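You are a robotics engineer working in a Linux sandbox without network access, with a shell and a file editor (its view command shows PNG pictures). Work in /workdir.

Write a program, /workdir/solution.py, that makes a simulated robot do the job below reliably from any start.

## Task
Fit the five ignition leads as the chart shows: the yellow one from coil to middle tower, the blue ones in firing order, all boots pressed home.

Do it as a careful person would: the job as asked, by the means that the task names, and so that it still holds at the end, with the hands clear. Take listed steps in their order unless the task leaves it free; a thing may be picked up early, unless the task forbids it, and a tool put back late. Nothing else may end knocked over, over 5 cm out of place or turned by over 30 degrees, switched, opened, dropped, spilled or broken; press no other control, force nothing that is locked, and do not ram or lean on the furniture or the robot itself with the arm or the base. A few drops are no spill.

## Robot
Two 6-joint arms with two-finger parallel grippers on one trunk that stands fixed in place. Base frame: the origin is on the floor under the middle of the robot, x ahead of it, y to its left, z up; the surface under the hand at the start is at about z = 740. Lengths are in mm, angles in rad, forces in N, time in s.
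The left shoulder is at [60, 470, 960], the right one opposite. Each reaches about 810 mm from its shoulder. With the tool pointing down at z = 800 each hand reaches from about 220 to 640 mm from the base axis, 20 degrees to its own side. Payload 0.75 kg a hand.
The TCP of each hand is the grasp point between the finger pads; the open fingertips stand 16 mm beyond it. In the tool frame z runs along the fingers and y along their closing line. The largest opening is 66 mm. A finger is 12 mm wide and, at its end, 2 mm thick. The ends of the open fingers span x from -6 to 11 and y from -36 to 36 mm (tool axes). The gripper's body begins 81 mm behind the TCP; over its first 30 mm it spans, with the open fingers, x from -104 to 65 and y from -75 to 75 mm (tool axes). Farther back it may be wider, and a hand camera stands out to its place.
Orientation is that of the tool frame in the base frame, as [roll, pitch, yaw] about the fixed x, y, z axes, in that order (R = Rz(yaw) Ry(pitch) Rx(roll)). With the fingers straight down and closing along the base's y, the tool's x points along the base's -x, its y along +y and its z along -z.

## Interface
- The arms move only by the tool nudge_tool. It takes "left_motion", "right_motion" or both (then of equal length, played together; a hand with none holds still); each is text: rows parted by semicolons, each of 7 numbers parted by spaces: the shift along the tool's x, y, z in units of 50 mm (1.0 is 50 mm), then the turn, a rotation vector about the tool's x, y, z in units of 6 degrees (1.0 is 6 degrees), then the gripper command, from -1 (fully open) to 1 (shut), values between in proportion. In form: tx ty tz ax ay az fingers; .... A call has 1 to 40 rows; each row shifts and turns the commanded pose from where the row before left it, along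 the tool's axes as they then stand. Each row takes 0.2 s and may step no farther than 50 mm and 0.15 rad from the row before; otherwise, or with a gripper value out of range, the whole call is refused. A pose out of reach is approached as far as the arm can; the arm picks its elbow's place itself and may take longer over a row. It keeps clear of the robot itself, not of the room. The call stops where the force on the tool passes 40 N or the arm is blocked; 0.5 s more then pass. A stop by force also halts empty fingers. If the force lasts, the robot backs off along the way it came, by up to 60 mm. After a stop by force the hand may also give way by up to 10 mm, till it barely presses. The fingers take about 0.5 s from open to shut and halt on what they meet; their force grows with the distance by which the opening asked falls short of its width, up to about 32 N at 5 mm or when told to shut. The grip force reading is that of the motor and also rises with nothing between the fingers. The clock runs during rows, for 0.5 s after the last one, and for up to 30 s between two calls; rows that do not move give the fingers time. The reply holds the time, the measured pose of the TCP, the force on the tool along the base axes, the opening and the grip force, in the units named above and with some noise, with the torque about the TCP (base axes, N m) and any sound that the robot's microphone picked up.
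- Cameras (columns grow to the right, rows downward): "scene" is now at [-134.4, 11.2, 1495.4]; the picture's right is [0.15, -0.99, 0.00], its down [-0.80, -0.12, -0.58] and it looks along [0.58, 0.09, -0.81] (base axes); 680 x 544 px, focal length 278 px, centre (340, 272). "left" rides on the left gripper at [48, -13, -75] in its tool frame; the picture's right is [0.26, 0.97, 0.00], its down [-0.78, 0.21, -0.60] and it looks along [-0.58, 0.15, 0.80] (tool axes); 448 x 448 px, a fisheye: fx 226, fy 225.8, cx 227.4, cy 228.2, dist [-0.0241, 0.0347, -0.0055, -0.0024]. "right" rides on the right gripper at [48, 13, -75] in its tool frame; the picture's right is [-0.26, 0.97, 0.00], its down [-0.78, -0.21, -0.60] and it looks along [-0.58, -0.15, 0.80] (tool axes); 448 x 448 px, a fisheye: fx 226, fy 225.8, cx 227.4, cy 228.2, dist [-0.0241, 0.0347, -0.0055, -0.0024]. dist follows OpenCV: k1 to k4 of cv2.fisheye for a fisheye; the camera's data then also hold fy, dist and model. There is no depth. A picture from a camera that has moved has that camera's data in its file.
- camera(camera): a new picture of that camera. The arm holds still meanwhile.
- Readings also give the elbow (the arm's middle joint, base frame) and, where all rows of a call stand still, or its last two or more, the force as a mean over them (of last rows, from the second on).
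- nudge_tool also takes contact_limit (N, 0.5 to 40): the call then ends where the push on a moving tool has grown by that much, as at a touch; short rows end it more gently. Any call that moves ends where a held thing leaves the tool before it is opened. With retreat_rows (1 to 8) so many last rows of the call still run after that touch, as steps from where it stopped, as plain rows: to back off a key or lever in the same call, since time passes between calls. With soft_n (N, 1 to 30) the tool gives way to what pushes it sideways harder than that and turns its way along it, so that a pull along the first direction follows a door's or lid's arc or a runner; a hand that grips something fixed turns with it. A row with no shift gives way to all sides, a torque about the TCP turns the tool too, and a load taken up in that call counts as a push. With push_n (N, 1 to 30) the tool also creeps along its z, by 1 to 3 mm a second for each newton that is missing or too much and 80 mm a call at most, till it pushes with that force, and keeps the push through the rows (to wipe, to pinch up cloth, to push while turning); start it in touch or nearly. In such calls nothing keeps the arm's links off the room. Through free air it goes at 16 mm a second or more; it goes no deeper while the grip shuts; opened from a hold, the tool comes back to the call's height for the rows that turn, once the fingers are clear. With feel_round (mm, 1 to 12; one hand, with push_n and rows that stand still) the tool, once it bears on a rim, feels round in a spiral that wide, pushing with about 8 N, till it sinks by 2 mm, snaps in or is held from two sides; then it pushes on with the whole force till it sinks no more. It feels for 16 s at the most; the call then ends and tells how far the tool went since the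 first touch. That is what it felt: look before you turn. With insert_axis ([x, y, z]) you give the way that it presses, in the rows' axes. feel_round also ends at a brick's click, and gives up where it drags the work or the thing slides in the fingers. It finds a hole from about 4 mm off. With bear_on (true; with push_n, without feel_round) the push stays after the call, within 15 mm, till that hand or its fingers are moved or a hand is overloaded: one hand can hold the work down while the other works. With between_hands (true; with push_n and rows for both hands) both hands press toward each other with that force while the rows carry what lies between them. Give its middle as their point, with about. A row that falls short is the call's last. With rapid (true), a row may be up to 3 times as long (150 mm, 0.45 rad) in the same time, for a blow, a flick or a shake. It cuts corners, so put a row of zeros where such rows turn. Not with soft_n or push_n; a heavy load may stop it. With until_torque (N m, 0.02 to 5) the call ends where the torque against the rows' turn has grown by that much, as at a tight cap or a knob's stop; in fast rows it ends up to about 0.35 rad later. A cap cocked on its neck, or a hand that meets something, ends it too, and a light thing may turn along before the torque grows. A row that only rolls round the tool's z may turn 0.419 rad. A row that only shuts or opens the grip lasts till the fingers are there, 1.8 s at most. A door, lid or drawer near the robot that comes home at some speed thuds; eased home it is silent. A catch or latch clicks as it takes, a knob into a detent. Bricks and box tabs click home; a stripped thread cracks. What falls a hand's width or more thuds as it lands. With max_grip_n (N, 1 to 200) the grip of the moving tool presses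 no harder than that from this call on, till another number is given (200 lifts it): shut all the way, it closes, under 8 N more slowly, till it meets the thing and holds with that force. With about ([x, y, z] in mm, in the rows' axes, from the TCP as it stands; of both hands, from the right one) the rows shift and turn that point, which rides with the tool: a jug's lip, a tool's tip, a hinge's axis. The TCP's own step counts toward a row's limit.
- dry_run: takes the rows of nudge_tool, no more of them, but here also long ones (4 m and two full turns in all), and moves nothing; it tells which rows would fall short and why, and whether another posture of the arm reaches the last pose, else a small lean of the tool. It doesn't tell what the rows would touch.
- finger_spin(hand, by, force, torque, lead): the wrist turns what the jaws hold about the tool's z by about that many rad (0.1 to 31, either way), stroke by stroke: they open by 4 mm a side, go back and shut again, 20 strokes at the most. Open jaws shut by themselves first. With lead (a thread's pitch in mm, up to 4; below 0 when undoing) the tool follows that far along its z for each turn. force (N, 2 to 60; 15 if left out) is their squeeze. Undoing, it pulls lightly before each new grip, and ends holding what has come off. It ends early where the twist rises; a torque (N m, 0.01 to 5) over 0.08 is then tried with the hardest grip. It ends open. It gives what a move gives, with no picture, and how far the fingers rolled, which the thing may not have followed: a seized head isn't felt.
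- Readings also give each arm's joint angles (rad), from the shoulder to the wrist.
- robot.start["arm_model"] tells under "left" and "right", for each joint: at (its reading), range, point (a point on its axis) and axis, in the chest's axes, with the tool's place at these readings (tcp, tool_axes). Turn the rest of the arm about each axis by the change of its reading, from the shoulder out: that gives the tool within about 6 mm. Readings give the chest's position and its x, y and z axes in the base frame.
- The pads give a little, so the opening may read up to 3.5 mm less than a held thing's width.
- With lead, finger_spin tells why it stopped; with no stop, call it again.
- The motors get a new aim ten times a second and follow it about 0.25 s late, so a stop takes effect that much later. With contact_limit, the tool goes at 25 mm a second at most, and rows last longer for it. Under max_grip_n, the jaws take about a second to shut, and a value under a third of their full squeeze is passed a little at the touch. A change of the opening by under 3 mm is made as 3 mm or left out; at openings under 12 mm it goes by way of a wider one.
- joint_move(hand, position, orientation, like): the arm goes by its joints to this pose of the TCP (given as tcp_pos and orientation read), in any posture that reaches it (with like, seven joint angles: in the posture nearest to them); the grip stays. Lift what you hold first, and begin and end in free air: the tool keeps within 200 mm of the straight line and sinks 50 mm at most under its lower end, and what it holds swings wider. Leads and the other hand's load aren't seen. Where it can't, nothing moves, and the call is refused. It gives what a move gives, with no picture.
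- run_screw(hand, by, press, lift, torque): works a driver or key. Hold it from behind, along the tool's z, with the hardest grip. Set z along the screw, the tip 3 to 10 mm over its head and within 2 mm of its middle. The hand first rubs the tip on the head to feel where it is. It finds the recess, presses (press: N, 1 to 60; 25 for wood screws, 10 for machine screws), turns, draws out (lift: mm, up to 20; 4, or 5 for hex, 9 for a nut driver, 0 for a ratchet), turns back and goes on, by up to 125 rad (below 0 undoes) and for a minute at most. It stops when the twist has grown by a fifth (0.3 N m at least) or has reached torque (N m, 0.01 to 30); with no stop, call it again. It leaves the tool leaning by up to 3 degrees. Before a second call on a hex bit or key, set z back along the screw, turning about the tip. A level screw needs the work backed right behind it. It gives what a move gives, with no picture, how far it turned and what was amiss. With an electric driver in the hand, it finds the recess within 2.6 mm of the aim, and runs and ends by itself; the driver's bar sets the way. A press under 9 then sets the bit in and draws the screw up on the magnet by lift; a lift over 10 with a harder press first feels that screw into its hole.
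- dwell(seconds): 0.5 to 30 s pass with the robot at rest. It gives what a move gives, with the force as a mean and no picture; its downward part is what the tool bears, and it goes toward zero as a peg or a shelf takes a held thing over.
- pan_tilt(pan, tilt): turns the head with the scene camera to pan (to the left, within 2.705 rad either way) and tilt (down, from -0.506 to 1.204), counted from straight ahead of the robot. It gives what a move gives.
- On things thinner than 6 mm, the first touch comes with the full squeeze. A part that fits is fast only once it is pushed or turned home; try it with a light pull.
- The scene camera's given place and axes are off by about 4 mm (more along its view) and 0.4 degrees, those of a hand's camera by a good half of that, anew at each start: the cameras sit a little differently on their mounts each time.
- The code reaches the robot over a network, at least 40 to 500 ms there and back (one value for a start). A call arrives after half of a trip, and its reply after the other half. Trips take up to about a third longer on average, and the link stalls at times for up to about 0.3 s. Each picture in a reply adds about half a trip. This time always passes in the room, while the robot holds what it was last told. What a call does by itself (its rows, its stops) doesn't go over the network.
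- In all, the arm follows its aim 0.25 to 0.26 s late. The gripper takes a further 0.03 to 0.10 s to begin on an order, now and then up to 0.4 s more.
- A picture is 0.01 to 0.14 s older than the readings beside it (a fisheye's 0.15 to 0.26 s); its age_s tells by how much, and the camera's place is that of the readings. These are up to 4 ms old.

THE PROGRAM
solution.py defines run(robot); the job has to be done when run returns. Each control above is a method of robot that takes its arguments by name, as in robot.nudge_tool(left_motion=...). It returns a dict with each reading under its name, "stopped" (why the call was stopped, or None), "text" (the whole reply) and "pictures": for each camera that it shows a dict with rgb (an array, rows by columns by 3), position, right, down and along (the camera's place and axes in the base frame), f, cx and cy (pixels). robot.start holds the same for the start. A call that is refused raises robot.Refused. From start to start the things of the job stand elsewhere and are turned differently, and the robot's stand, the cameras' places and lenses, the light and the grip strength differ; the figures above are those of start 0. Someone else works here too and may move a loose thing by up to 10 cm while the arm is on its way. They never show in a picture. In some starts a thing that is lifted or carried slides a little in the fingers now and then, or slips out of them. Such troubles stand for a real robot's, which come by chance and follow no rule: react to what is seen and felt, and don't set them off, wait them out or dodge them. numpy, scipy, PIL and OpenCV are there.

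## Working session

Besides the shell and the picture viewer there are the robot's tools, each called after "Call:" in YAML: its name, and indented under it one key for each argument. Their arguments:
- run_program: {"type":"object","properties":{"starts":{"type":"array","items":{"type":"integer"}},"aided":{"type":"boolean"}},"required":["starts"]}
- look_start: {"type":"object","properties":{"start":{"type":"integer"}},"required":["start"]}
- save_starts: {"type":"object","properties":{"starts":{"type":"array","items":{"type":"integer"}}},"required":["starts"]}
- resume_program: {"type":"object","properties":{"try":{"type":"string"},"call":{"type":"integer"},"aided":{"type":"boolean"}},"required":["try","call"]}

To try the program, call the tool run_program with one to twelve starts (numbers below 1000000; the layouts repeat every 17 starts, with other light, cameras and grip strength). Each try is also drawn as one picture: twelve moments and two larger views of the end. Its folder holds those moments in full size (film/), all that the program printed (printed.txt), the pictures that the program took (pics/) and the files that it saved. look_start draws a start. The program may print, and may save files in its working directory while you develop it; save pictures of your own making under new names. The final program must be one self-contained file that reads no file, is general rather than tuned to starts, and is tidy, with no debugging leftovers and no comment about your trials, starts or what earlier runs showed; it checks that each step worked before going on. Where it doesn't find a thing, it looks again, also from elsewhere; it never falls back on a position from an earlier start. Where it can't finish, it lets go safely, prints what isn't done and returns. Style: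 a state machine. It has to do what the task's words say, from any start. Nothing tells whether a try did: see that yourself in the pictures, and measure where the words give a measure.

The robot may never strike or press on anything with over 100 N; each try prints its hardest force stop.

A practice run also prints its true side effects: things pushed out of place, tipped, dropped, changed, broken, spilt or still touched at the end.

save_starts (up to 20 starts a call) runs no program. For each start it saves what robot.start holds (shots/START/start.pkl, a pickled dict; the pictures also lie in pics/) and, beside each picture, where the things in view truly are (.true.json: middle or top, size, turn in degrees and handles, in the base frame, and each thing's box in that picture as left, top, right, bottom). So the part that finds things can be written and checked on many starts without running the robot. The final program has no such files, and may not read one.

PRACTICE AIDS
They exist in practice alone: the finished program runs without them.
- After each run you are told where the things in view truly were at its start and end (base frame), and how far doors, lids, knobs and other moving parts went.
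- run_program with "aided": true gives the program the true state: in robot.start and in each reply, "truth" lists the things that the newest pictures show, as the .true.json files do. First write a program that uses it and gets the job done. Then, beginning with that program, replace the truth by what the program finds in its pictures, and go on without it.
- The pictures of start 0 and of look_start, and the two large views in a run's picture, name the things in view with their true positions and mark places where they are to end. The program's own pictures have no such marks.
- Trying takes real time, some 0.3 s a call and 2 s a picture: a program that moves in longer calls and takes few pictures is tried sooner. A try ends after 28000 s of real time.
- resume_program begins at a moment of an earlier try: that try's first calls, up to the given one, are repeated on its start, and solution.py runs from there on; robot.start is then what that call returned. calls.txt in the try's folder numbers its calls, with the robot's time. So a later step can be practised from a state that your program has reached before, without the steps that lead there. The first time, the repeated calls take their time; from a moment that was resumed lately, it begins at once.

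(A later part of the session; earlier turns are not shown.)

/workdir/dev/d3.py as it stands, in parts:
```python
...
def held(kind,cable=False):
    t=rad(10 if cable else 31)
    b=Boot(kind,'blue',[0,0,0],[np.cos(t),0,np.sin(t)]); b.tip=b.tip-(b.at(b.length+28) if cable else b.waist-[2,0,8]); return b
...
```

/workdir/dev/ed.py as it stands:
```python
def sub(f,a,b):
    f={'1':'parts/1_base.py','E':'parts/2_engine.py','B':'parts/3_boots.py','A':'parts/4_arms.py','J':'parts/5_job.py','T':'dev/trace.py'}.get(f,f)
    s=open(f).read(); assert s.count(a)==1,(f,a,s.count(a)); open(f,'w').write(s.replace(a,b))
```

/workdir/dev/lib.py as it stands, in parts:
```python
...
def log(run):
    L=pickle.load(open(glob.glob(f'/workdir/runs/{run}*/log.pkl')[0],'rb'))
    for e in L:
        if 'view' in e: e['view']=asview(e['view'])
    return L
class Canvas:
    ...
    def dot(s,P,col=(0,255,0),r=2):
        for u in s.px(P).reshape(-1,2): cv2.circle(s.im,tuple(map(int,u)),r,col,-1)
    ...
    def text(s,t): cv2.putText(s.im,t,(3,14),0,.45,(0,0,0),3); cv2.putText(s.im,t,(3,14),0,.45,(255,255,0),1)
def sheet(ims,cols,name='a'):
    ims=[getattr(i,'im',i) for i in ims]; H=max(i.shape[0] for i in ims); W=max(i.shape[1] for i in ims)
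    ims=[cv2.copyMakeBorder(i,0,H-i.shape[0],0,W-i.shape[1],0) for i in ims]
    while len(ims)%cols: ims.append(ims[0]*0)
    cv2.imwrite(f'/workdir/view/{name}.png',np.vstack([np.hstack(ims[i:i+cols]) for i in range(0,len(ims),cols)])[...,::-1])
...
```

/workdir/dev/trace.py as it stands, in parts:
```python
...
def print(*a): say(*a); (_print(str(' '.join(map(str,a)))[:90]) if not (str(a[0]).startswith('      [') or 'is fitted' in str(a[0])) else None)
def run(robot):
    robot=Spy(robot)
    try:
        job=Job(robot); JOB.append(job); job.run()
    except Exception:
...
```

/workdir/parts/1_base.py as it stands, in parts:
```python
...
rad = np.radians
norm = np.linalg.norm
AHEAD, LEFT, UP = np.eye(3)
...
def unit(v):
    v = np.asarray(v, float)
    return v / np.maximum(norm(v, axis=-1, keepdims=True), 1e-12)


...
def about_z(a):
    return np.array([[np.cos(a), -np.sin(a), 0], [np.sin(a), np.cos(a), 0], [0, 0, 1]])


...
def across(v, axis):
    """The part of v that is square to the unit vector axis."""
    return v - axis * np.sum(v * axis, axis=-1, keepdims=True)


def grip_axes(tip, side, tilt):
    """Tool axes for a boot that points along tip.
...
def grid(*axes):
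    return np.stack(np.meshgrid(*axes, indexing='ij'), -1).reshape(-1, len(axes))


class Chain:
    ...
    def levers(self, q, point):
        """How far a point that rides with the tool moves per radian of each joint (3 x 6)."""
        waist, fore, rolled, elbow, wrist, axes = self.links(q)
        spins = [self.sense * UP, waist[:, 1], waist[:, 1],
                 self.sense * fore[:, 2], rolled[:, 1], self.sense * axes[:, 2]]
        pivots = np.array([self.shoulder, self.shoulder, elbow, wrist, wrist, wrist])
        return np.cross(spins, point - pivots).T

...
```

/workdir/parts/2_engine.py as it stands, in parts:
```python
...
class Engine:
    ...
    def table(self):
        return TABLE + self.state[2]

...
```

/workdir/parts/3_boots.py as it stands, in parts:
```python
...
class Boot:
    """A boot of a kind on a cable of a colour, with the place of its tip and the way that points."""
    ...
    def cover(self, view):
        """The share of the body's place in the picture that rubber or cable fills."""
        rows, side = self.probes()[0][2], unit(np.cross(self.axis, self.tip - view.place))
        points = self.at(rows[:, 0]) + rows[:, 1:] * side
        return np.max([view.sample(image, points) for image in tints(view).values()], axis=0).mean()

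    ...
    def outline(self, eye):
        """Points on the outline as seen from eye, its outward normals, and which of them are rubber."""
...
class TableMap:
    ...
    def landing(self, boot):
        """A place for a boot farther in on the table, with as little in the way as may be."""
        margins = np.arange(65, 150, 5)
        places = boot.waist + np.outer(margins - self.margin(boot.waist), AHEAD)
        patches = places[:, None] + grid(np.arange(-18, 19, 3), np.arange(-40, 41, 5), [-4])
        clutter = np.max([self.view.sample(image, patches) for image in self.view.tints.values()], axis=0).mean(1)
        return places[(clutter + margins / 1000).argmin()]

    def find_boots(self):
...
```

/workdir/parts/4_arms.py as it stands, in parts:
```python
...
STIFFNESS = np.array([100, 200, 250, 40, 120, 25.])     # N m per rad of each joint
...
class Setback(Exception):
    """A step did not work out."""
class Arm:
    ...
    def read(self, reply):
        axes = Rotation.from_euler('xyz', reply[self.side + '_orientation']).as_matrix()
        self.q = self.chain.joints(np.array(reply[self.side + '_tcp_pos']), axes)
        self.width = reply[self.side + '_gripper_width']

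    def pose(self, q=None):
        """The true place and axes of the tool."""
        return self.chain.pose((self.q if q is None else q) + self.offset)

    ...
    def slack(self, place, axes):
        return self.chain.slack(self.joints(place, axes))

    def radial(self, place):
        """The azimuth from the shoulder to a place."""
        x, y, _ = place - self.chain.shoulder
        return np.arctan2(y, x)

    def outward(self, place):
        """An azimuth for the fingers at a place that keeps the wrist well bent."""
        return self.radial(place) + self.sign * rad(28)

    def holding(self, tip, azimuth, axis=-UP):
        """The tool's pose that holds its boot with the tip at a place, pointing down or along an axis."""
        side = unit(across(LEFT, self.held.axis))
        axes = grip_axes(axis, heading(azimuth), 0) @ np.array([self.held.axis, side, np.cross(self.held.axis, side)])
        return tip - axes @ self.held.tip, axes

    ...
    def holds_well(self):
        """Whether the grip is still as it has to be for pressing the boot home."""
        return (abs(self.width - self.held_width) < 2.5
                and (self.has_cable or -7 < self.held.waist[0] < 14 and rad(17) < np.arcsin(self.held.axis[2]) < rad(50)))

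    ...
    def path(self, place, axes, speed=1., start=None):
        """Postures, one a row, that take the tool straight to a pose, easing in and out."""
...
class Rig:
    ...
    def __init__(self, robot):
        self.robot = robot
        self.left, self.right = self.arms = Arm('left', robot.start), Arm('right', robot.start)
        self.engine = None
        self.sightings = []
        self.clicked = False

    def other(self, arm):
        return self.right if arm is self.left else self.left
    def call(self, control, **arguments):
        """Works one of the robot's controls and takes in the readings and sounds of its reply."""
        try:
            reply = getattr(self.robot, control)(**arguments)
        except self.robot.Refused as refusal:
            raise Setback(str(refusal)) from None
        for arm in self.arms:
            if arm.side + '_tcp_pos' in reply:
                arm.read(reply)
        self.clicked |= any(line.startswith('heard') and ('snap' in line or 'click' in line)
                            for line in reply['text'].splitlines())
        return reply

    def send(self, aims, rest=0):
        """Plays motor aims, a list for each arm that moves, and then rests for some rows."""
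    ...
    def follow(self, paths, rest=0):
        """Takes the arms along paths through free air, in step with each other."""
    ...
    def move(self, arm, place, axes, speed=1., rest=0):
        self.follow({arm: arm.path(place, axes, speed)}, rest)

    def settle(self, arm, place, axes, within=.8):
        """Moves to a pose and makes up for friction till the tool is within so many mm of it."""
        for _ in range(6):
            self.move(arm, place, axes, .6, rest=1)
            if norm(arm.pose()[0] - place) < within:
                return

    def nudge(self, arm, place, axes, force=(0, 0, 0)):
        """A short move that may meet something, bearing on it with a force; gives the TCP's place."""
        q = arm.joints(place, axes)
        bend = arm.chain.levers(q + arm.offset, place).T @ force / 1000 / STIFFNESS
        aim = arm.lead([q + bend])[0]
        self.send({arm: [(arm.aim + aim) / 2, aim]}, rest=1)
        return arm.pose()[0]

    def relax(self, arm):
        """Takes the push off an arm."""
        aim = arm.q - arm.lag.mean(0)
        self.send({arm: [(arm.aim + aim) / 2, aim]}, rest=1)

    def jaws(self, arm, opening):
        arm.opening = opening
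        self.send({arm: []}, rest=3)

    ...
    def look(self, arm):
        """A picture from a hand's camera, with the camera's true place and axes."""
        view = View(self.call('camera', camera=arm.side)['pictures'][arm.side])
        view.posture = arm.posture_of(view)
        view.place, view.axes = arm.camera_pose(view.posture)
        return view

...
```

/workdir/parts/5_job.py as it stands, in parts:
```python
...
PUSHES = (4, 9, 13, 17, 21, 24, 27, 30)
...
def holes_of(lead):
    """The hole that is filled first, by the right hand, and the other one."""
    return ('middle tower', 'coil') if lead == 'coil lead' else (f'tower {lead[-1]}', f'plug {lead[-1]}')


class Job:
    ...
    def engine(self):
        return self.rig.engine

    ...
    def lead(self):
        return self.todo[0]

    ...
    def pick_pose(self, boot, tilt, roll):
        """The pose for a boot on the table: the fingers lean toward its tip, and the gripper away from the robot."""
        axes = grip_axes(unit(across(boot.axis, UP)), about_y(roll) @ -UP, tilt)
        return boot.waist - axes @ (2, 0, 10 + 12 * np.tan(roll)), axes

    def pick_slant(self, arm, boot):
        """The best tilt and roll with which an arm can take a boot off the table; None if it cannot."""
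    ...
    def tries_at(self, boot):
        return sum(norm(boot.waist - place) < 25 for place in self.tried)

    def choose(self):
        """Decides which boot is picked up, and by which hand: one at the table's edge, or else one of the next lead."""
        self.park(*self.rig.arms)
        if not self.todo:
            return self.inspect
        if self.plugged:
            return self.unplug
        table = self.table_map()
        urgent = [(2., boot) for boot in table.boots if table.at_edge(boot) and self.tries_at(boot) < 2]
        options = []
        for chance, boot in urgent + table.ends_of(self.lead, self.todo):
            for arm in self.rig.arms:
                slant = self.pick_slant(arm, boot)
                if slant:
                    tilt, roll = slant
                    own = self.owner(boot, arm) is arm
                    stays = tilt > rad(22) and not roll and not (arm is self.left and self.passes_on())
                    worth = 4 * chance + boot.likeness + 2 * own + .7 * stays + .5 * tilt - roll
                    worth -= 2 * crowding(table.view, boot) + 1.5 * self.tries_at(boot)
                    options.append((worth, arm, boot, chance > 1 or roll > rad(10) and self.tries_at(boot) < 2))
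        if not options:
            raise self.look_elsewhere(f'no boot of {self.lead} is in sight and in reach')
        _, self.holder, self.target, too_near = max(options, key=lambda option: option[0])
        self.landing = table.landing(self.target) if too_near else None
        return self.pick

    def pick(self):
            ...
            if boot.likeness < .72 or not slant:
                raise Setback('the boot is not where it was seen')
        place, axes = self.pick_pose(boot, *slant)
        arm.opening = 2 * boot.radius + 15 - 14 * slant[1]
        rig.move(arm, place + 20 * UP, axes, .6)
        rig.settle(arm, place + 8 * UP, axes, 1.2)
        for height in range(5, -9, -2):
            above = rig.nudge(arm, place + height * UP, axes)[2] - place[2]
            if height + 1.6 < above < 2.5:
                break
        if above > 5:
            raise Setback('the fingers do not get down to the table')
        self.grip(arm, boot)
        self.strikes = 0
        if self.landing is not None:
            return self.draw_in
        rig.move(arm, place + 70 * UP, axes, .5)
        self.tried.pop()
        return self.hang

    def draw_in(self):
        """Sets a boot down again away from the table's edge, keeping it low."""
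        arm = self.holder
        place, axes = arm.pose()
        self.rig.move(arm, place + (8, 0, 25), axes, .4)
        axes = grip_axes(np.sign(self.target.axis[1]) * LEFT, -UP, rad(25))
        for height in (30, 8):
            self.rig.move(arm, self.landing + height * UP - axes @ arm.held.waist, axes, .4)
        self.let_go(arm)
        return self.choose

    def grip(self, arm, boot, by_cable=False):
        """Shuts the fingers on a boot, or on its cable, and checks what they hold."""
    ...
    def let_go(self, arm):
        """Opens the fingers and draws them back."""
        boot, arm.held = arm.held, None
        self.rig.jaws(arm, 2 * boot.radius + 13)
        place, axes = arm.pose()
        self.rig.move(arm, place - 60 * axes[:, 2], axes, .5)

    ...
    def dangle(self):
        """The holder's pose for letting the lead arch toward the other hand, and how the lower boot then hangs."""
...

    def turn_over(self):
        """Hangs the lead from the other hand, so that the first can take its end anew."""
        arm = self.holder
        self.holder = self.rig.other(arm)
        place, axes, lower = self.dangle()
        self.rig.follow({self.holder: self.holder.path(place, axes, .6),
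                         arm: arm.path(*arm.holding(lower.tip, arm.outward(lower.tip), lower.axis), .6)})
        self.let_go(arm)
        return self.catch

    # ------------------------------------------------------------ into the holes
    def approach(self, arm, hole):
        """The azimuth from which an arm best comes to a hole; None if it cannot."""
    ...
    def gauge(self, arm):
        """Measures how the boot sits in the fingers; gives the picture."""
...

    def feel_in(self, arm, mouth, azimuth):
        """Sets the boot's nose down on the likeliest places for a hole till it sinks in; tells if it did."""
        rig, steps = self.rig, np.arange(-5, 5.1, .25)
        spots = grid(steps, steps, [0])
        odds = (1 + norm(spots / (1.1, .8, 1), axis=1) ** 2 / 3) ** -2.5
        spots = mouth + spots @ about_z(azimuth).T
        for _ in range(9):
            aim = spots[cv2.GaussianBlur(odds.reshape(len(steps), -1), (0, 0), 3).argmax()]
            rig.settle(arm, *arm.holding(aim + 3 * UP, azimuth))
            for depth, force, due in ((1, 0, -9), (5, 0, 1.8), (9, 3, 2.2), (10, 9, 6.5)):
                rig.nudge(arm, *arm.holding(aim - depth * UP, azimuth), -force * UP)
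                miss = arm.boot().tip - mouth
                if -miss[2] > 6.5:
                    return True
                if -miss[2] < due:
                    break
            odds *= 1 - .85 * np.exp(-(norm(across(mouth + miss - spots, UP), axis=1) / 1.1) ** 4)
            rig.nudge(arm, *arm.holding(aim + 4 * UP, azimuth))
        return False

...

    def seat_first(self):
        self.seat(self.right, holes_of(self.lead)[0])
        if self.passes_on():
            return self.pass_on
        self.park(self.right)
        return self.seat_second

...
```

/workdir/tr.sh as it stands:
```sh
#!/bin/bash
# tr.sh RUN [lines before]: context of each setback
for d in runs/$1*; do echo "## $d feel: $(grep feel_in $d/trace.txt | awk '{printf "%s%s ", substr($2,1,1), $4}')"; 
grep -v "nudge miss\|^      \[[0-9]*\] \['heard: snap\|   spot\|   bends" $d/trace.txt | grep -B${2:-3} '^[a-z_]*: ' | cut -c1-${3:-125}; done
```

```bash
cd /workdir
./tr.sh 027 2 170 | head -70; python3 dev/hop2.py 027 | tail -22; grep -A40 "seat tower 4" runs/027_start7/trace.txt | cut -c1-150 | head -60
```

```text
## runs/027_start10 feel: T62 T9 T40 T4 F68 F67 F67 F69 F55 F56 
   gauge [26.21 -0.5  25.48] 28.7 0.78
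   feel_in False nudges 67
seat_first: the boot does not go into middle tower
--
   gauge [26.21 -0.5  25.48] 28.7 0.75
   feel_in False nudges 69
seat_first: the boot does not go into middle tower
--
   gauge [26.21 -0.5  25.48] 28.7 0.76
   feel_in False nudges 56
seat_first: the boot does not go into middle tower
--
== lay_down ['coil lead'] call 717 t 997.5
      [718] ['left hand out of reach, approached as far as the arm can: row 23 (row 23: the arm would meet the other arm; short by 4.0 mm and 0.035 rad)']
lay_down: an arm fell short
--
== lay_down ['coil lead'] call 722 t 1009.0
      [723] ['left hand out of reach, approached as far as the arm can: row 1 (row 1: the arm would meet the other arm; short by 17.0 mm and 0.035 rad)']
lay_down: an arm fell short
== recover ['coil lead'] call 724 t 1009.9
      [726] ['right hand out of reach, approached as far as the arm can: row 1 (row 1: the arm would meet the other arm; short by 23.0 mm and 0.035 rad)']
recover: an arm fell short
== recover ['coil lead'] call 727 t 1012.8
      [729] ['right hand out of reach, approached as far as the arm can: row 1 (row 1: the arm would meet the other arm; short by 23.0 mm and 0.052 rad)']
recover: an arm fell short
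== recover ['coil lead'] call 730 t 1015.6
      [732] ['right hand out of reach, approached as far as the arm can: row 1 (row 1: the arm would meet the other arm; short by 27.0 mm and 0.052 rad)']
recover: an arm fell short
--
== lay_down ['coil lead'] call 732 t 1018.5
      [733] ['left hand out of reach, approached as far as the arm can: row 1 (row 1: the arm would meet the other arm; short by 4.0 mm and 0.017 rad)']
give_up: an arm fell short
## runs/027_start11 feel: 
   grip right 14.8 [ 1.88  0.   11.58] 17.1
== draw_in ['lead 1'] call 37 t 85.0
draw_in: a pose is out of the right arm's reach
== recover ['lead 1'] call 42 t 93.5
recover: a pose is out of the right arm's reach
== recover ['lead 1'] call 46 t 98.2
recover: a pose is out of the right arm's reach
== recover ['lead 1'] call 50 t 103.0
recover: a pose is out of the right arm's reach
== recover ['lead 1'] call 54 t 107.7
recover: a pose is out of the right arm's reach
== recover ['lead 1'] call 58 t 112.4
recover: a pose is out of the right arm's reach
== recover ['lead 1'] call 62 t 117.2
recover: a pose is out of the right arm's reach
== recover ['lead 1'] call 66 t 121.9
recover: a pose is out of the right arm's reach
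## runs/027_start7 feel: T8 T10 T8 T18 T16 T10 T5 T5 T5 T9 
## runs/027_start9 feel: T19 T9 T15 T16 T5 T44 T39 T8 T32 T7 
027_start10 tower 1 8 first [2.3 0.7] got in from [1.8 0.4] to [  0.1   0.7 -10.4] ['31.1 0.64']
027_start10 tower 3 5 first [ 2.7 -0.3] got in from [ 1.  -0.3] to [  1.    0.4 -11.6] ['33.3 0.55']
027_start7 tower 1 1 first [ 0.2 -1.3] got in from [ 0.2 -1.3] to [ -0.6  -0.  -10.7] ['29.8 0.7']
027_start7 tower 3 1 first [1.  2.4] got in from [1.  2.4] to [-0.9  0.2 -7.6] ['28.9 0.72']
027_start7 middle tower 2 first [-0.1  1. ] got in from [ 0.5 -0.3] to [-1.2  0.1 -7.5] ['26.4 0.68']
027_start7 coil 1 first [ 0.9 -0.7] got in from [ 0.9 -0.7] to [ -0.3  -0.6 -10.2] ['34.4 0.69']
027_start7 tower 2 1 first [-0.5 -0.2] got in from [-0.5 -0.2] to [ -1.6   0.7 -11.4] ['29.1 0.63']
027_start7 tower 4 1 first [-0.1  0.1] got in from [-0.1  0.1] to [-1.5  0.4 -9.9] ['29.9 0.61']
027_start9 tower 1 2 first [1.7 0.1] got in from [ 0.5 -0.7] to [  0.1  -0.1 -12. ] ['28.7 0.74']
027_start9 tower 3 2 first [ 1.1 -0.1] got in from [-0.2  0.3] to [ -0.3   0.3 -12.5] ['31.9 0.65']
027_start9 middle tower 1 first [0.6 0.1] got in from [0.6 0.1] to [ -0.7  -0.  -11.1] ['28.3 0.76']
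027_start9 coil 7 first [1.3 0.8] got in from [0.3 0.6] to [-0.6  0.4 -8.4] ['28.7 0.64']
027_start9 tower 2 5 first [1.9 0.8] got in from [-0.5  0.2] to [ -1.    0.5 -13. ] ['33.1 0.6']
027_start9 tower 4 5 first [ 3.2 -1.1] got in from [1.  0.8] to [ -0.8   0.3 -11.7] ['31.6 0.63']
tower 12 entry [0.44, 0.12] [0.7 0.9] inside [-0.6, 0.29] [0.7 0.3] hops 2.8 first [1.2 0.2] [1.1 0.9]
plug 10 entry [0.4, -0.48] [0.6 0.7] inside [-0.09, 0.26] [0.6 0.3] hops 1.2 first [ 0.6 -0.3] [0.7 1.1]
coil 2 entry [0.64, -0.03] [0.3 0.6] inside [-0.48, -0.08] [0.1 0.5] hops 4.0 first [1.1 0.1] [0.2 0.8]
   seat tower 4 0
   gauge [26.6  -0.07 19.75] 29.9 0.61
   spot tower 4 [(0.88, array([-0.13,  0.03,  0.  ]))]
      nudge miss [ 0.1   0.05 -0.17] F -0.0 [-7.2, -9.0, 6.9] [-0.09  0.11 -1.18] 
      nudge miss [0.07 0.69 2.04] F -0.0 [-11.1, -9.0, 10.0] [-0.01  0.78 -2.96] 
      nudge miss [-0.37  0.85  5.42] F 3.0 [-4.3, -2.5, 12.6] [-0.12  0.94 -3.53] 
      nudge miss [-1.16  0.27  0.14] F 9.0 [4.5, 4.2, 10.4] [-1.46  0.42 -9.88] 
   feel_in True nudges 5
      nudge miss [0.29 0.   1.32] F 4.0 [5.0, 1.4, 11.2] [ -1.22   0.52 -11.58] 
      nudge miss [0.22 0.03 2.18] F 9.0 [9.8, 2.0, 15.1] [ -1.21   0.75 -12.4 ] 
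      nudge miss [-0.09 -0.07  2.22] F 13.0 [12.7, 4.6, 18.3] [ -1.52   0.58 -13.18] 
      nudge miss [ 0.25 -0.14  2.51] F 17.0 [14.4, 4.0, 21.6] [ -1.24   0.78 -13.68] 
      [454] ['heard: snap']
      nudge miss [ 0.15 -0.14  2.52] F 21.0 [16.9, 5.2, 25.0] [ -1.34   0.69 -14.17] click
      [455] ['heard: pop']
   SEATED tower 4 right tip-hole along/side/z [ -0.37   0.4  -13.05] axis [ 0.    0.01 -1.  ]
   stands tower 4 [1.0]
== pass_on ['lead 4'] call 459 t 825.6
   watch [-0.65 14.9  -2.28] 0.79
   hung [-1.26 10.33 -1.06] [-0.01  0.11 -0.99] 0.82 ([403.0, -140.0, 863.0], -100.0, 8)
   grip right 18.2 [2.47 0.   5.03] 33.0
== seat_second ['lead 4'] call 476 t 865.5
   seat plug 4 0
   gauge [37.64 -0.65 28.47] 34.4 0.68
   spot plug 4 [(0.96, array([-0.03,  0.66,  0.  ]))]
      nudge miss [ 0.17 -0.57 -0.24] F -0.0 [-9.6, -11.0, 3.6] [ 0.09 -0.12 -1.24] 
      nudge miss [1.7  0.37 2.68] F -0.0 [-6.2, -7.5, 5.5] [ 1.98  0.99 -2.3 ] 
      nudge miss [ 0.15 -0.36 -0.2 ] F 3.0 [5.1, 5.4, 5.8] [ 0.12  0.43 -9.2 ] 
   feel_in True nudges 9
      nudge miss [-0.98  0.01 -0.74] F 4.0 [-1.1, -4.0, 8.4] [ -1.11   0.8  -12.96] 
      nudge miss [-1.06 -0.01  1.99] F 4.0 [-2.7, -0.8, 10.1] [ -0.83   0.45 -13.96] 
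      nudge miss [-0.71 -0.1   2.12] F 9.0 [1.4, 4.7, 15.9] [ -0.55   0.6  -14.84] 
      nudge miss [-0.5   0.01  2.09] F 13.0 [1.2, -0.4, 17.2] [ -0.5    0.63 -15.76] 
      nudge miss [-0.47  0.12  1.93] F 17.0 [4.6, 6.9, 21.5] [ -0.55   0.9  -16.85] 
      nudge miss [-0.33 -0.17  1.85] F 21.0 [3.1, -1.6, 24.6] [ -0.48   0.91 -18.01] 
   grip right 17.9 [2.22 0.   4.13] 34.4
   again 6
      nudge miss [-0.26 -1.04 -1.38] F 4.0 [-1.6, -7.1, 7.9] [ -0.22   1.05 -21.41] 
      nudge miss [-0.46 -1.13  0.05] F 4.0 [0.9, -4.0, 8.8] [ -0.57   1.4  -24.37] 
      nudge miss [-0.25 -0.73  1.13] F 4.0 [1.5, 2.4, 10.3] [ -0.01   1.25 -26.24] 
      nudge miss [-0.13 -0.83  2.33] F 9.0 [2.8, 0.6, 15.8] [  0.14   1.41 -26.9 ] 
```

```bash
cd /workdir && grep -B14 -A42 -m1 "seat middle tower" runs/027_start10/trace.txt | cut -c1-130 | sed 's/nudge miss//'; cat dev/s2.py | head -30
```

```text
       [-0.58 -0.17  0.14] F 0 [1.9, 2.4, 5.1]  click
       [-0.07 -0.06  2.05] F 0 [-16.2, -9.4, 9.3]  click
       [ 0.03 -0.06  3.85] F 0 [-0.2, 2.0, 11.5]  click
       [ 0.22 -0.07  5.74] F 0 [-6.6, -1.9, 17.1]  click
       [ 0.22 -0.08  7.73] F 0 [-4.3, 0.8, 18.6]  click
       [ 0.22 -0.08  9.63] F 0 [-5.6, -0.4, 22.5]  click
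   grip right 14.9 [ 0.46  0.   12.43] 31.1
== hang ['coil lead'] call 286 t 461.0
== catch ['coil lead'] call 290 t 475.9
   watch [ 4.63  3.73 -2.28] 0.91
   hung [ 1.93  4.04 -1.37] [ 0.02  0.44 -0.9 ] 0.92 ([376.0, 84.0, 853.0], -179.0, 26)
   grip left 3.6 [50.57  0.    7.38] 9.7
== carry ['coil lead'] call 299 t 494.8
== seat_first ['coil lead'] call 301 t 498.3
   seat middle tower 0
   gauge [26.21 -0.5  25.48] 28.7 0.72
   spot middle tower [(0.92, array([ 2.39, -0.09,  0.  ]))]
       [0.77 0.3  1.65] F -0.0 [-1.4, 1.1, 4.8] [3.18 0.22 0.66] 
       [1.5  0.95 5.84] F -0.0 [-1.0, 2.2, 8.2] [4.22 0.97 0.93] 
       [-0.26 -0.34 -3.14] F 0 [4.3, 7.5, -8.5] [ 1.79 -0.7   0.77] 
       [0.58 0.38 1.95] F -0.0 [-0.7, 0.9, 4.0] [3.06 0.43 0.97] 
       [1.1  0.74 5.75] F -0.0 [0.6, 2.5, 7.3] [3.8  0.9  0.83] 
       [-0.25 -0.37 -3.24] F 0 [1.6, 1.6, -8.3] [ 1.91 -0.73  0.7 ] 
       [0.13 0.27 2.25] F -0.0 [2.0, 3.9, 6.2] [2.37 0.37 1.28] 
       [0.65 0.93 5.74] F -0.0 [-7.4, -10.4, 7.9] [3.13 0.94 0.83] 
       [-0.69  0.7  -0.66] F 0 [1.4, 2.4, -8.6] [1.5  0.62 3.35] 
       [ 0.01 -0.04  1.75] F -0.0 [-9.8, -9.9, 4.9] [ 2.06 -0.26  0.72] 
       [0.54 0.4  5.73] F -0.0 [-1.5, -0.3, 7.5] [2.91 0.09 0.8 ] 
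       [-0.31  0.1   1.15] F 0 [6.1, 9.4, -8.5] [ 1.64 -0.24  5.1 ] 
       [0.65 2.1  1.86] F -0.0 [0.2, 1.1, 4.6] [2.53 1.86 0.93] 
       [0.96 2.17 5.85] F -0.0 [0.9, 1.2, 6.5] [3.01 2.12 0.96] 
       [-0.39  0.97 -1.14] F 0 [3.1, 3.4, -8.9] [1.09 0.56 2.82] 
       [-0.79 -0.27  0.95] F -0.0 [-5.4, -5.4, 6.1] [ 0.77 -0.65 -0.08] 
       [-0.37  0.5   4.74] F -0.0 [-17.9, -16.4, 10.4] [ 1.4   0.21 -0.23] 
       [1.52 1.26 4.46] F 0 [5.7, 10.8, -7.9] [3.34 1.45 8.51] 
       [ 1.24 -0.59  3.85] F -0.0 [0.9, 4.1, 4.3] [ 3.54 -1.24  2.9 ] 
       [ 1.14 -0.11  5.83] F -0.0 [-9.7, -13.7, 6.2] [ 3.58 -1.04  0.92] 
       [-1.49  2.56  4.74] F 0 [3.5, 5.3, -8.7] [0.78 2.02 8.77] 
       [ 1.5  -0.31  1.73] F -0.0 [-0.4, 1.1, 6.3] [ 3.69 -1.13  0.82] 
       [ 1.8  -0.03  5.73] F -0.0 [-4.1, -6.0, 9.6] [ 4.1  -0.82  0.84] 
       [-0.55  1.07 -1.85] F 0 [4.5, 5.8, -9.4] [1.18 0.09 2.11] 
       [1.99 0.41 1.45] F -0.0 [-11.6, -11.0, 7.7] [ 4.04 -0.34  0.5 ] 
       [2.12 0.65 5.45] F -0.0 [1.5, 3.3, 8.2] [ 4.49 -0.07  0.58] 
       [3.06 2.3  3.16] F 0 [0.0, -1.0, -7.7] [5.04 1.53 7.18] 
   feel_in False nudges 68
   gauge [26.21 -0.5  25.48] 28.7 0.78
   spot middle tower [(0.92, array([2.69, 0.07, 0.  ]))]
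       [0.29 0.21 1.75] F -0.0 [-10.3, -10.5, 6.5] [3.14 0.38 0.79] 
       [0.6  0.49 5.74] F -0.0 [-9.0, -9.7, 8.3] [3.59 0.63 0.82] 
       [ 0.97  0.88 -1.32] F 0 [-1.4, -0.5, -8.0] [3.54 0.99 2.65] 
       [-0.13 -0.26  1.76] F -0.0 [0.9, 3.8, 5.8] [ 1.98 -0.18  0.74] 
       [1.   0.59 5.83] F -0.0 [-12.3, -14.3, 9.1] [3.48 0.59 0.92] 
       [ 0.05 -0.12 -1.14] F 0 [7.5, 11.2, -8.9] [ 2.08 -0.12  2.81] 
       [0.28 0.15 1.64] F -0.0 [1.4, 4.2, 5.7] [ 2.63 -0.03  0.68] 
       [0.7  0.52 5.54] F -0.0 [-3.0, -2.7, 10.5] [3.23 0.33 0.63] 
       [-0.33  0.7  -0.94] F 0 [0.2, -0.3, -8.1] [1.84 0.54 3.05] 
       [ 0.44 -0.55  1.74] F -0.0 [-7.5, -11.1, 6.1] [ 2.53 -0.71  0.79] 
from lib import *
L=log(sys.argv[1]); tags=sys.argv[2].split(','); S=[e for e in L if e['tag'] in tags]
a,b=(int(sys.argv[3]),int(sys.argv[4])) if len(sys.argv)>4 else (0,12)
ims=[]
for e in S[a:b]:
    B=Boot(e['kind'],e['colour'],e['tip'],e['axis']); c=Canvas(e['view'],2,B.waist,(80,80),1.5)
    c.dot(B.outline(e['view'].place)[0],r=1); c.text('%s %.2f'%(e['tag'],e['likeness'])); ims.append(c)
sheet(ims,4)
```

```bash
cd /workdir/dev && grep "seat \|spot\|gauge" ../runs/027_start10/trace.txt | cut -c1-100; cat > s3.py <<'E'
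from lib import *
L=log(sys.argv[1]); S=[e for e in L if e['tag']=='held']
ims=[]
for i in map(int,sys.argv[2:]):
    e=S[i]; B=Boot(e['kind'],e['colour'],e['tip'],e['axis']); c=Canvas(e['view'],3,B.tip,(75,75),1.5)
    c.dot(B.outline(e['view'].place)[0],r=1); c.text('%d %.2f'%(i,e['likeness'])); ims.append(c)
sheet(ims,3)
E
python3 s3.py 027_start10 0 2 4 5 6 9
```

```text
   seat tower 1 0
   gauge [25.84  0.14 18.69] 31.1 0.64
   spot tower 1 [(0.91, array([2.24, 0.27, 0.  ]))]
   seat plug 1 0
   gauge [38.03  0.4  31.53] 30.8 0.68
   spot plug 1 [(0.95, array([ 0.16, -0.06,  0.  ]))]
   seat tower 3 0
   gauge [27.56  0.   20.39] 33.3 0.55
   spot tower 3 [(0.94, array([ 2.13, -0.02,  0.  ]))]
   seat plug 3 0
   gauge [38.84  0.45 31.85] 29.7 0.71
   spot plug 3 [(0.94, array([0.54, 0.01, 0.  ]))]
   seat middle tower 0
   gauge [26.21 -0.5  25.48] 28.7 0.72
   spot middle tower [(0.92, array([ 2.39, -0.09,  0.  ]))]
   gauge [26.21 -0.5  25.48] 28.7 0.78
   spot middle tower [(0.92, array([2.69, 0.07, 0.  ]))]
   seat middle tower 0
   gauge [26.21 -0.5  25.48] 28.7 0.77
   spot middle tower [(0.93, array([ 2.71, -0.07,  0.  ]))]
   gauge [26.21 -0.5  25.48] 28.7 0.75
   spot middle tower [(0.92, array([2.65, 0.07, 0.  ]))]
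   seat middle tower 0
   gauge [26.21 -0.5  25.48] 28.7 0.72
   spot middle tower [(0.93, array([2.21, 0.13, 0.  ]))]
   gauge [26.21 -0.5  25.48] 28.7 0.76
   spot middle tower [(0.9, array([2.96, 0.2 , 0.  ]))]
```

View /workdir/view/a.png

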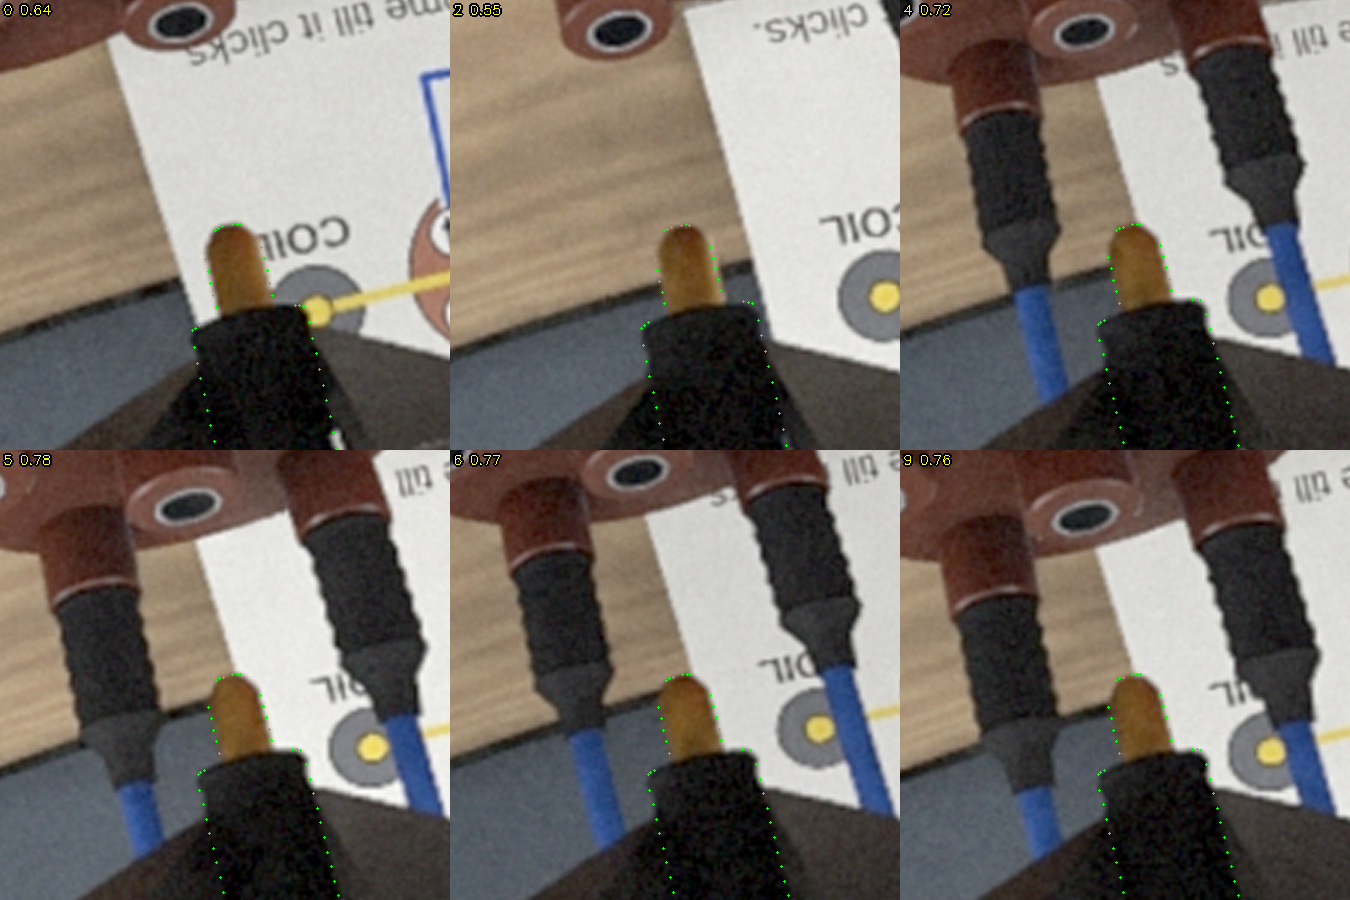

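```bash
cd /workdir && cat > dev/hop3.py <<'E'
import sys,glob,re,numpy as np
np.set_printoptions(precision=2,suppress=True,linewidth=200)
D={}
for f in sorted(sum([glob.glob(f'/workdir/runs/{r}*/trace.txt') for r in sys.argv[1:]],[])):
    cur=None; hops=[]; out=[]
    for l in open(f):
        if l.startswith('   seat '): hole=' '.join(l.split()[1:-1]); az=np.radians(float(l.split()[-1])); cur=[]; hops=[]; sp=None
        if cur is None: continue
        if l.startswith('   spot') and sp is None:
            v=np.array(re.findall(r'array\(\[([^\]]*)\]',l)[0].split(','),float) if 'array' in l else np.zeros(3); sp=v[0]*np.cos(az)+v[1]*np.sin(az),-v[0]*np.sin(az)+v[1]*np.cos(az)
        if 'nudge miss' in l:
            v=re.findall(r'\[([^\]]*)\]',l)
            if len(v)<3: continue
            if ' F 0 ' in l: hops.append(cur); cur=[]
            else: cur.append(np.array(v[2].split(),float))
        if 'feel_in True' in l:
            H=[h for h in hops+[cur] if len(h)>1]; k='plug' if 'plug' in hole else 'coil' if hole=='coil' else 'tower'
            top=max([h[1][2] for h in H]) if len(H)>2 else np.nan
            sh=.8 if '025' in f and k!='plug' else 0
            D.setdefault(k,[]).append([*sp,H[-1][-1][0]+sh,H[-1][-1][1],top,H[-1][0][0]+sh]); cur=None
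            if k=='tower': out.append('%.1f/%.1f/%.1f'%(sp[0],H[-1][-1][0]+sh,top))
    print(f[14:-10],'spot/inside/top',' '.join(out))
for k,v in D.items():
    v=np.array(v); print(k,len(v),'mean',np.nanmean(v,0),'sd',np.nanstd(v,0),'slope along',np.polyfit(v[:,0],v[:,2],1),'side',np.polyfit(v[:,1],v[:,3],1))
    m=np.isfinite(v[:,4])
    if m.sum()>5:
        A=np.c_[v[m][:,[0,4]],np.ones(m.sum())]; c=np.linalg.lstsq(A,v[m,2],rcond=None)[0]; print('  inside ~ spot,top,1',c,'res',np.std(A@c-v[m,2]),m.sum())
E
python3 dev/hop3.py 025 027
```

```text
025_start13 spot/inside/top 0.5/-0.2/-0.1 0.8/0.1/nan 0.5/-0.4/nan 0.5/-0.9/-0.8 -0.1/-1.7/-0.2
025_start3 spot/inside/top 1.3/-0.5/0.2 0.9/-0.2/nan 0.8/-0.4/nan 0.4/-1.0/-0.2 0.7/-0.4/-0.2
025_start6 spot/inside/top 0.8/-0.9/-1.2 0.1/-0.7/nan -0.3/-0.6/nan 0.1/-0.6/-1.2 0.3/-1.3/-1.2
025_start7 spot/inside/top 0.0/-1.3/-0.8 -0.8/0.2/nan -0.5/-0.4/nan
027_start10 spot/inside/top 2.2/0.1/1.0 2.1/1.0/0.6
027_start11 spot/inside/top 
027_start7 spot/inside/top -0.0/-0.6/nan -0.2/-0.9/nan 0.0/-1.2/nan -0.1/-1.6/nan -0.1/-1.5/nan
027_start9 spot/inside/top 1.0/0.1/nan 1.2/-0.3/nan 1.1/-0.7/nan 1.9/-1.0/-0.3 1.0/-0.8/-0.3
tower 30 mean [ 0.54  0.05 -0.61  0.23 -0.34  0.46] sd [0.73 0.38 0.59 0.29 0.65 0.68] slope along [ 0.36 -0.81] side [0.18 0.22]
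  inside ~ spot,top,1 [ 0.39  0.36 -0.88] res 0.4324464127037062 14
plug 24 mean [ 0.15 -0.16 -0.26 -0.02  0.49  0.18] sd [0.57 0.44 0.64 0.47 0.   0.71] slope along [ 0.15 -0.28] side [0.79 0.11]
coil 6 mean [ 0.96 -0.24  0.02 -0.3  -0.14  0.68] sd [0.67 0.28 0.7  0.52 0.21 1.2 ] slope along [ 0.16 -0.14] side [1.45 0.04]
```

```bash
cd /workdir && cat > dev/hop4.py <<'E'
import sys,glob,re,numpy as np
from scipy.optimize import least_squares
np.set_printoptions(precision=2,suppress=True,linewidth=200)
S=[]
for f in sorted(sum([glob.glob(f'/workdir/runs/{r}*/trace.txt') for r in sys.argv[1:]],[])):
    cur=None; hops=[]
    for l in open(f):
        if l.startswith('   seat '): hole=' '.join(l.split()[1:-1]); cur=[]; hops=[]
        if cur is None: continue
        if 'nudge miss' in l:
            v=re.findall(r'\[([^\]]*)\]',l)
            if len(v)<3: continue
            if ' F 0 ' in l: hops.append(cur); cur=[]
            else: cur.append(np.array(v[2].split(),float))
        if 'feel_in True' in l:
            H=[h for h in hops if len(h)>1]
            if len(H)>=3: S.append((f[14:-10],hole,H,cur[-1][:2],cur[0]))
            cur=None
for name,hole,H,c,e in S:
    P=np.array([h[1] for h in H]); d=np.linalg.norm(P[:,:2]-c,axis=1); o=np.argsort(d)
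    print(name[4:],hole,' '.join('%.1f:%.1f'%(d[k],-P[k,2]) for k in o))
E
python3 dev/hop4.py 025 027
```

```text
start13 tower 1 1.4:1.8 2.0:1.2 3.9:0.1
start13 coil 1.8:1.1 2.3:1.2 3.8:0.3
start13 tower 4 2.3:0.7 2.5:0.7 3.2:0.3 3.4:0.4 3.6:0.3 3.9:0.2 3.9:0.2 4.2:0.4
start3 tower 1 1.4:1.6 2.0:1.0 2.6:0.5 2.9:0.9 3.0:-0.0 3.4:0.3 3.4:0.4 3.4:0.3 3.5:0.1 3.5:0.3 3.6:0.2 3.7:0.2 4.5:-0.1 4.5:-0.2 4.5:0.0
start3 tower 2 3.4:0.2 3.4:0.4 4.2:0.3
start3 tower 4 2.1:0.9 2.6:0.5 3.3:0.3 3.6:0.5 4.6:0.2
start6 tower 1 1.6:2.9 1.8:2.9 2.1:2.3 2.7:1.9 3.2:1.2 3.8:1.5 3.8:1.2 3.9:1.4 3.9:1.4 4.1:1.4 4.3:1.2 4.8:1.4
start6 tower 2 2.1:1.9 2.2:1.9 3.6:1.2
start7 tower 1 1.9:3.1 3.1:1.6 3.1:0.8 3.4:0.8
start7 plug 1 2.6:-0.1 2.8:0.6 3.7:-0.5
start10 tower 1 1.0:1.4 1.2:1.2 1.7:0.2 2.7:-1.0 2.8:-0.8 3.1:-0.9 3.2:-0.8
start10 tower 3 0.5:1.4 2.2:-0.5 2.3:-0.6 2.8:0.2
start9 coil 1.9:1.6 2.6:0.5 3.0:0.2 3.2:0.1 4.3:-0.1 4.8:0.1
start9 tower 2 2.6:0.5 2.6:0.5 3.2:0.4 4.1:0.3
start9 tower 4 2.0:1.1 2.2:1.0 2.8:0.7 4.5:0.3
```

```bash
cd /workdir && PYTHONPATH=dev python3 - <<'E'
from ed import sub
# --- sounds
sub('A',"""        self.clicked = False

    def other""","""        self.home = 0       # how many boots are home, by the sounds of their going in and coming out

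    def other""")
sub('A',"""        self.clicked |= any(line.startswith('heard') and ('snap' in line or 'click' in line)
                            for line in reply['text'].splitlines())
""","""        sounds = ' '.join(line for line in reply['text'].splitlines() if line.startswith('heard'))
        self.home += sounds.count('snap') + sounds.count('click') - sounds.count('pop')
""")
sub('A','''    def relax(self, arm):
        """Takes the push off an arm."""
        aim = arm.q - arm.lag.mean(0)
        self.send({arm: [(arm.aim + aim) / 2, aim]}, rest=1)
''','''    def relax(self, arm, force=(0, 0, 0)):
        """Takes the push off an arm, down to a force."""
        aim = arm.q - arm.lag.mean(0) + arm.bend(arm.q, force)
        self.send({arm: [(arm.aim + aim) / 2, aim]}, rest=1)

    def back_off(self, arm, shift):
        """Shifts the tool clear of something; straight up where the arm does not reach that far."""
        place, axes = arm.pose()
        for way in (shift, shift / 2, 40 * UP):
            if arm.slack(place + way, axes) > .02:
                return self.move(arm, place + way, axes, .5)
''')
sub('A','''        bend = arm.chain.levers(q + arm.offset, place).T @ force / 1000 / STIFFNESS
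        aim = arm.lead([q + bend])[0]
''','''        aim = arm.lead([q + arm.bend(q, force)])[0]
''')
sub('A','''    def radial(self, place):''','''    def bend(self, q, force):
        """How far the motors have to aim beyond a posture for the tool to press with a force."""
        return self.chain.levers(q + self.offset, self.pose(q)[0]).T @ force / 1000 / STIFFNESS

    def radial(self, place):''')
# --- landing as a boot
sub('B','''        """A place for a boot farther in on the table, with as little in the way as may be."""''','''        """The boot as it should lie: along the table and farther in, with as little in the way as may be."""''')
sub('B','''        return places[(clutter + margins / 1000).argmin()]
''','''        place, axis = places[(clutter + margins / 1000).argmin()], np.copysign(1, boot.axis[1]) * LEFT
        return Boot(boot.kind, boot.colour, place + norm(boot.tip - boot.waist) * axis, axis)
''')
sub('J','''                    options.append((worth, arm, boot, chance > 1 or roll > rad(10) and self.tries_at(boot) < 2))
''','''                    too_near = chance > 1 or roll > rad(10) and self.tries_at(boot) < 2
                    landing = table.landing(boot) if too_near else None
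                    if not landing or self.pick_slant(arm, landing):
                        options.append((worth, arm, boot, landing))
''')
sub('J','''        _, self.holder, self.target, too_near = max(options, key=lambda option: option[0])
        self.landing = table.landing(self.target) if too_near else None
''','''        _, self.holder, self.target, self.landing = max(options, key=lambda option: option[0])
''')
sub('J','''            if height + 1.6 < above < 2.5:
''','''            if height + 1.6 < above < 2.5 or height + 5 < above < 5:
''')
sub('J','''        if self.landing is not None:
            return self.draw_in''','''        if self.landing:
            return self.draw_in''')
sub('J','''        place, axes = arm.pose()
        self.rig.move(arm, place + (8, 0, 25), axes, .4)
        axes = grip_axes(np.sign(self.target.axis[1]) * LEFT, -UP, rad(25))
        for height in (30, 8):
            self.rig.move(arm, self.landing + height * UP - axes @ arm.held.waist, axes, .4)
''','''        self.rig.back_off(arm, 8 * AHEAD + 25 * UP)
        place, axes = self.pick_pose(self.landing, *self.pick_slant(arm, self.landing))
        for height in (30, 8):
            self.rig.move(arm, place + height * UP, axes, .4)
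''')
sub('J','''        place, axes = arm.pose()
        self.rig.move(arm, place - 60 * axes[:, 2], axes, .5)

    def passes_on''','''        self.rig.back_off(arm, -60 * arm.pose()[1][:, 2])

    def passes_on''')
sub('J','''    def turn_over(self):
        """Hangs the lead from the other hand, so that the first can take its end anew."""
        arm = self.holder
        self.holder = self.rig.other(arm)
        place, axes, lower = self.dangle()
        self.rig.follow({self.holder: self.holder.path(place, axes, .6),
                         arm: arm.path(*arm.holding(lower.tip, arm.outward(lower.tip), lower.axis), .6)})
        self.let_go(arm)
        return self.catch
''','''    def let_hang(self, arm):
        """Of two hands that hold the lead, this one brings its end to where it would hang, and lets go."""
        self.holder = self.rig.other(arm)
        place, axes, lower = self.dangle()
        self.rig.follow({self.holder: self.holder.path(place, axes, .6),
                         arm: arm.path(*arm.holding(lower.tip, arm.outward(lower.tip), lower.axis), .6)})
        self.let_go(arm)

    def turn_over(self):
        """Hangs the lead from the other hand, so that the first can take its end anew."""
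        self.let_hang(self.holder)
        return self.catch
''')
s=open('parts/5_job.py').read()
a=s.index("    def feel_in(self"); b=s.index("    def seat_first(self")
s=s[:a]+'''    def feel_in(self, arm, mouth, azimuth, spread):
        """Sets the boot's nose down on the likeliest places for a hole till it sinks in; tells if it did.

        The nearer the hole, the lower the rounded nose comes to rest: so each touch tells where to try next.
        """
        rig, radius, steps = self.rig, arm.held.nose_radius, np.arange(-6, 6.1, .25)
        spots = grid(steps, steps, steps[::2] / 2).reshape(len(steps), len(steps), -1, 3)
        odds = (1 + norm((spots + .5 * UP) / (1.1, .8, .9) / spread, axis=-1) ** 2 / 3) ** -3
        spots = mouth + spots @ about_z(azimuth).T
        for _ in range(10):
            aim = spots.mean(2).reshape(-1, 3)[cv2.GaussianBlur(odds.sum(2), (0, 0), 3).argmax()]
            rig.settle(arm, *arm.holding(aim + 3 * UP, azimuth))
            for depth, force, due in ((1, 0, -9), (5, 0, 1.8), (9, 3, 2.2), (10, 9, 6.5)):
                rig.nudge(arm, *arm.holding(aim - depth * UP, azimuth), -force * UP)
                tip = arm.boot().tip
                if mouth[2] - tip[2] > 6.5:
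                    return True
                if mouth[2] - tip[2] < due:
                    break
            gap = norm(across(tip - spots, UP), axis=-1)
            sag = radius - np.sqrt(radius ** 2 - np.clip(radius + .3 - gap, 0, radius) ** 2)
            odds *= .08 + np.exp(-((spots[..., 2] - tip[2] - sag) / .6) ** 2)
            odds *= 1 - .8 * np.exp(-gap ** 4)
            rig.nudge(arm, *arm.holding(aim + 4 * UP, azimuth))
        return False

    @property
    def clicked(self):
        """Whether one more boot has been heard to go home than is known to be seated."""
        return self.rig.home > len(self.seated)

    def push(self, arm, azimuth, forces):
        """Pushes the boot down till it clicks, with the next of the forces whenever it does not give."""
        rig, forces = self.rig, list(forces)
        tip = start = arm.boot().tip
        try:
            while forces and not self.clicked and tip[2] > start[2] - arm.held.nose:
                rig.nudge(arm, *arm.holding(np.r_[start[:2], tip[2] - 3], azimuth), -forces[0] * UP)
                last, tip = tip, arm.boot().tip
                if tip[2] > last[2] - 2:
                    forces.pop(0)
        except Setback:
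            if not arm.holds_well():
                raise
        rig.relax(arm, -4 * UP)

    def press_home(self, arm, azimuth, rounds):
        """Presses a boot that is in its hole till it clicks, which it does only when it stands straight.

        After each push the fingers open, so that it can right itself.
        """
        for count in range(rounds):
            self.push(arm, azimuth, PUSHES[:5 + count])
            self.rig.jaws(arm, 2 * arm.held.radius + 5)
            if self.clicked:
                break
            self.grip(arm, arm.boot())

    def fitted(self, hole):
        """A boot as it stands when it is home in a hole."""
        colour = 'yellow' if hole in holes_of('coil lead') else 'blue'
        boot = Boot('plug' if hole.startswith('plug') else 'tower', colour, self.engine.mark(hole), -UP)
        boot.tip[2] -= boot.nose
        return boot

    def confirm(self, hole, views):
        """Strikes a hole off the seated ones if a view shows a gap where its boot should stand."""
        if min(self.fitted(hole).cover(view) for view in views) < .6:
            self.seated.remove(hole)
            raise Setback(f'the boot has come out of {hole}')

    def seat(self, arm, hole):
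        """Steers the held boot into a hole, presses it home and lets go."""
        rig, mark, azimuth = self.rig, self.engine.mark(hole), self.approach(arm, hole)
        mouth, loose = mark, max(len(self.seated) - rig.home, 0)
        rig.home = len(self.seated)
        for height, spread in ((42, 1), (30, 2)):
            rig.move(arm, *arm.holding(mouth + height * UP, azimuth), .7, rest=1)
            view = self.gauge(arm)
            for _, place in self.engine.spots(view, hole, 5)[:1]:
                mouth = mark + across(place - mark, unit(place - view.place))
            rig.move(arm, *arm.holding(mouth + 10 * UP, azimuth), .5)
            if self.feel_in(arm, mouth, azimuth, spread):
                break
        else:
            raise Setback(f'the boot does not go into {hole}')
        self.press_home(arm, azimuth, 4)
        if not self.clicked:
            raise Setback(f'the boot did not click into {hole}')
        self.seated.append(hole)
        self.strikes = 0
        self.let_go(arm)
        self.confirm(hole, [rig.look(arm)])

'''+s[b:]
open('parts/5_job.py','w').write(s)
E
grep -n "seated\|clicked\|stands" parts/5_job.py
```

```text
32:        self.seated = set()     # the holes in which a boot has clicked home
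39:        self.strikes = 0        # setbacks since a boot was last picked up or seated
48:        return [lead for lead in ORDER if not self.seated.issuperset(holes_of(lead))]
57:        return next((hole for hole in holes_of(self.lead) if hole in self.seated), None)
403:    def clicked(self):
404:        """Whether one more boot has been heard to go home than is known to be seated."""
405:        return self.rig.home > len(self.seated)
412:            while forces and not self.clicked and tip[2] > start[2] - arm.held.nose:
423:        """Presses a boot that is in its hole till it clicks, which it does only when it stands straight.
430:            if self.clicked:
435:        """A boot as it stands when it is home in a hole."""
442:        """Strikes a hole off the seated ones if a view shows a gap where its boot should stand."""
444:            self.seated.remove(hole)
450:        mouth, loose = mark, max(len(self.seated) - rig.home, 0)
451:        rig.home = len(self.seated)
463:        if not self.clicked:
465:        self.seated.append(hole)
508:            self.seated -= {hole for hole in self.seated
509:                            if hole.startswith('plug') == (arm is self.left) and not self.stands(hole, views)}
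583:        """Pulls out the one seated boot of the lead, to get hold of its loose end again."""
598:        self.seated.discard(hole)
```

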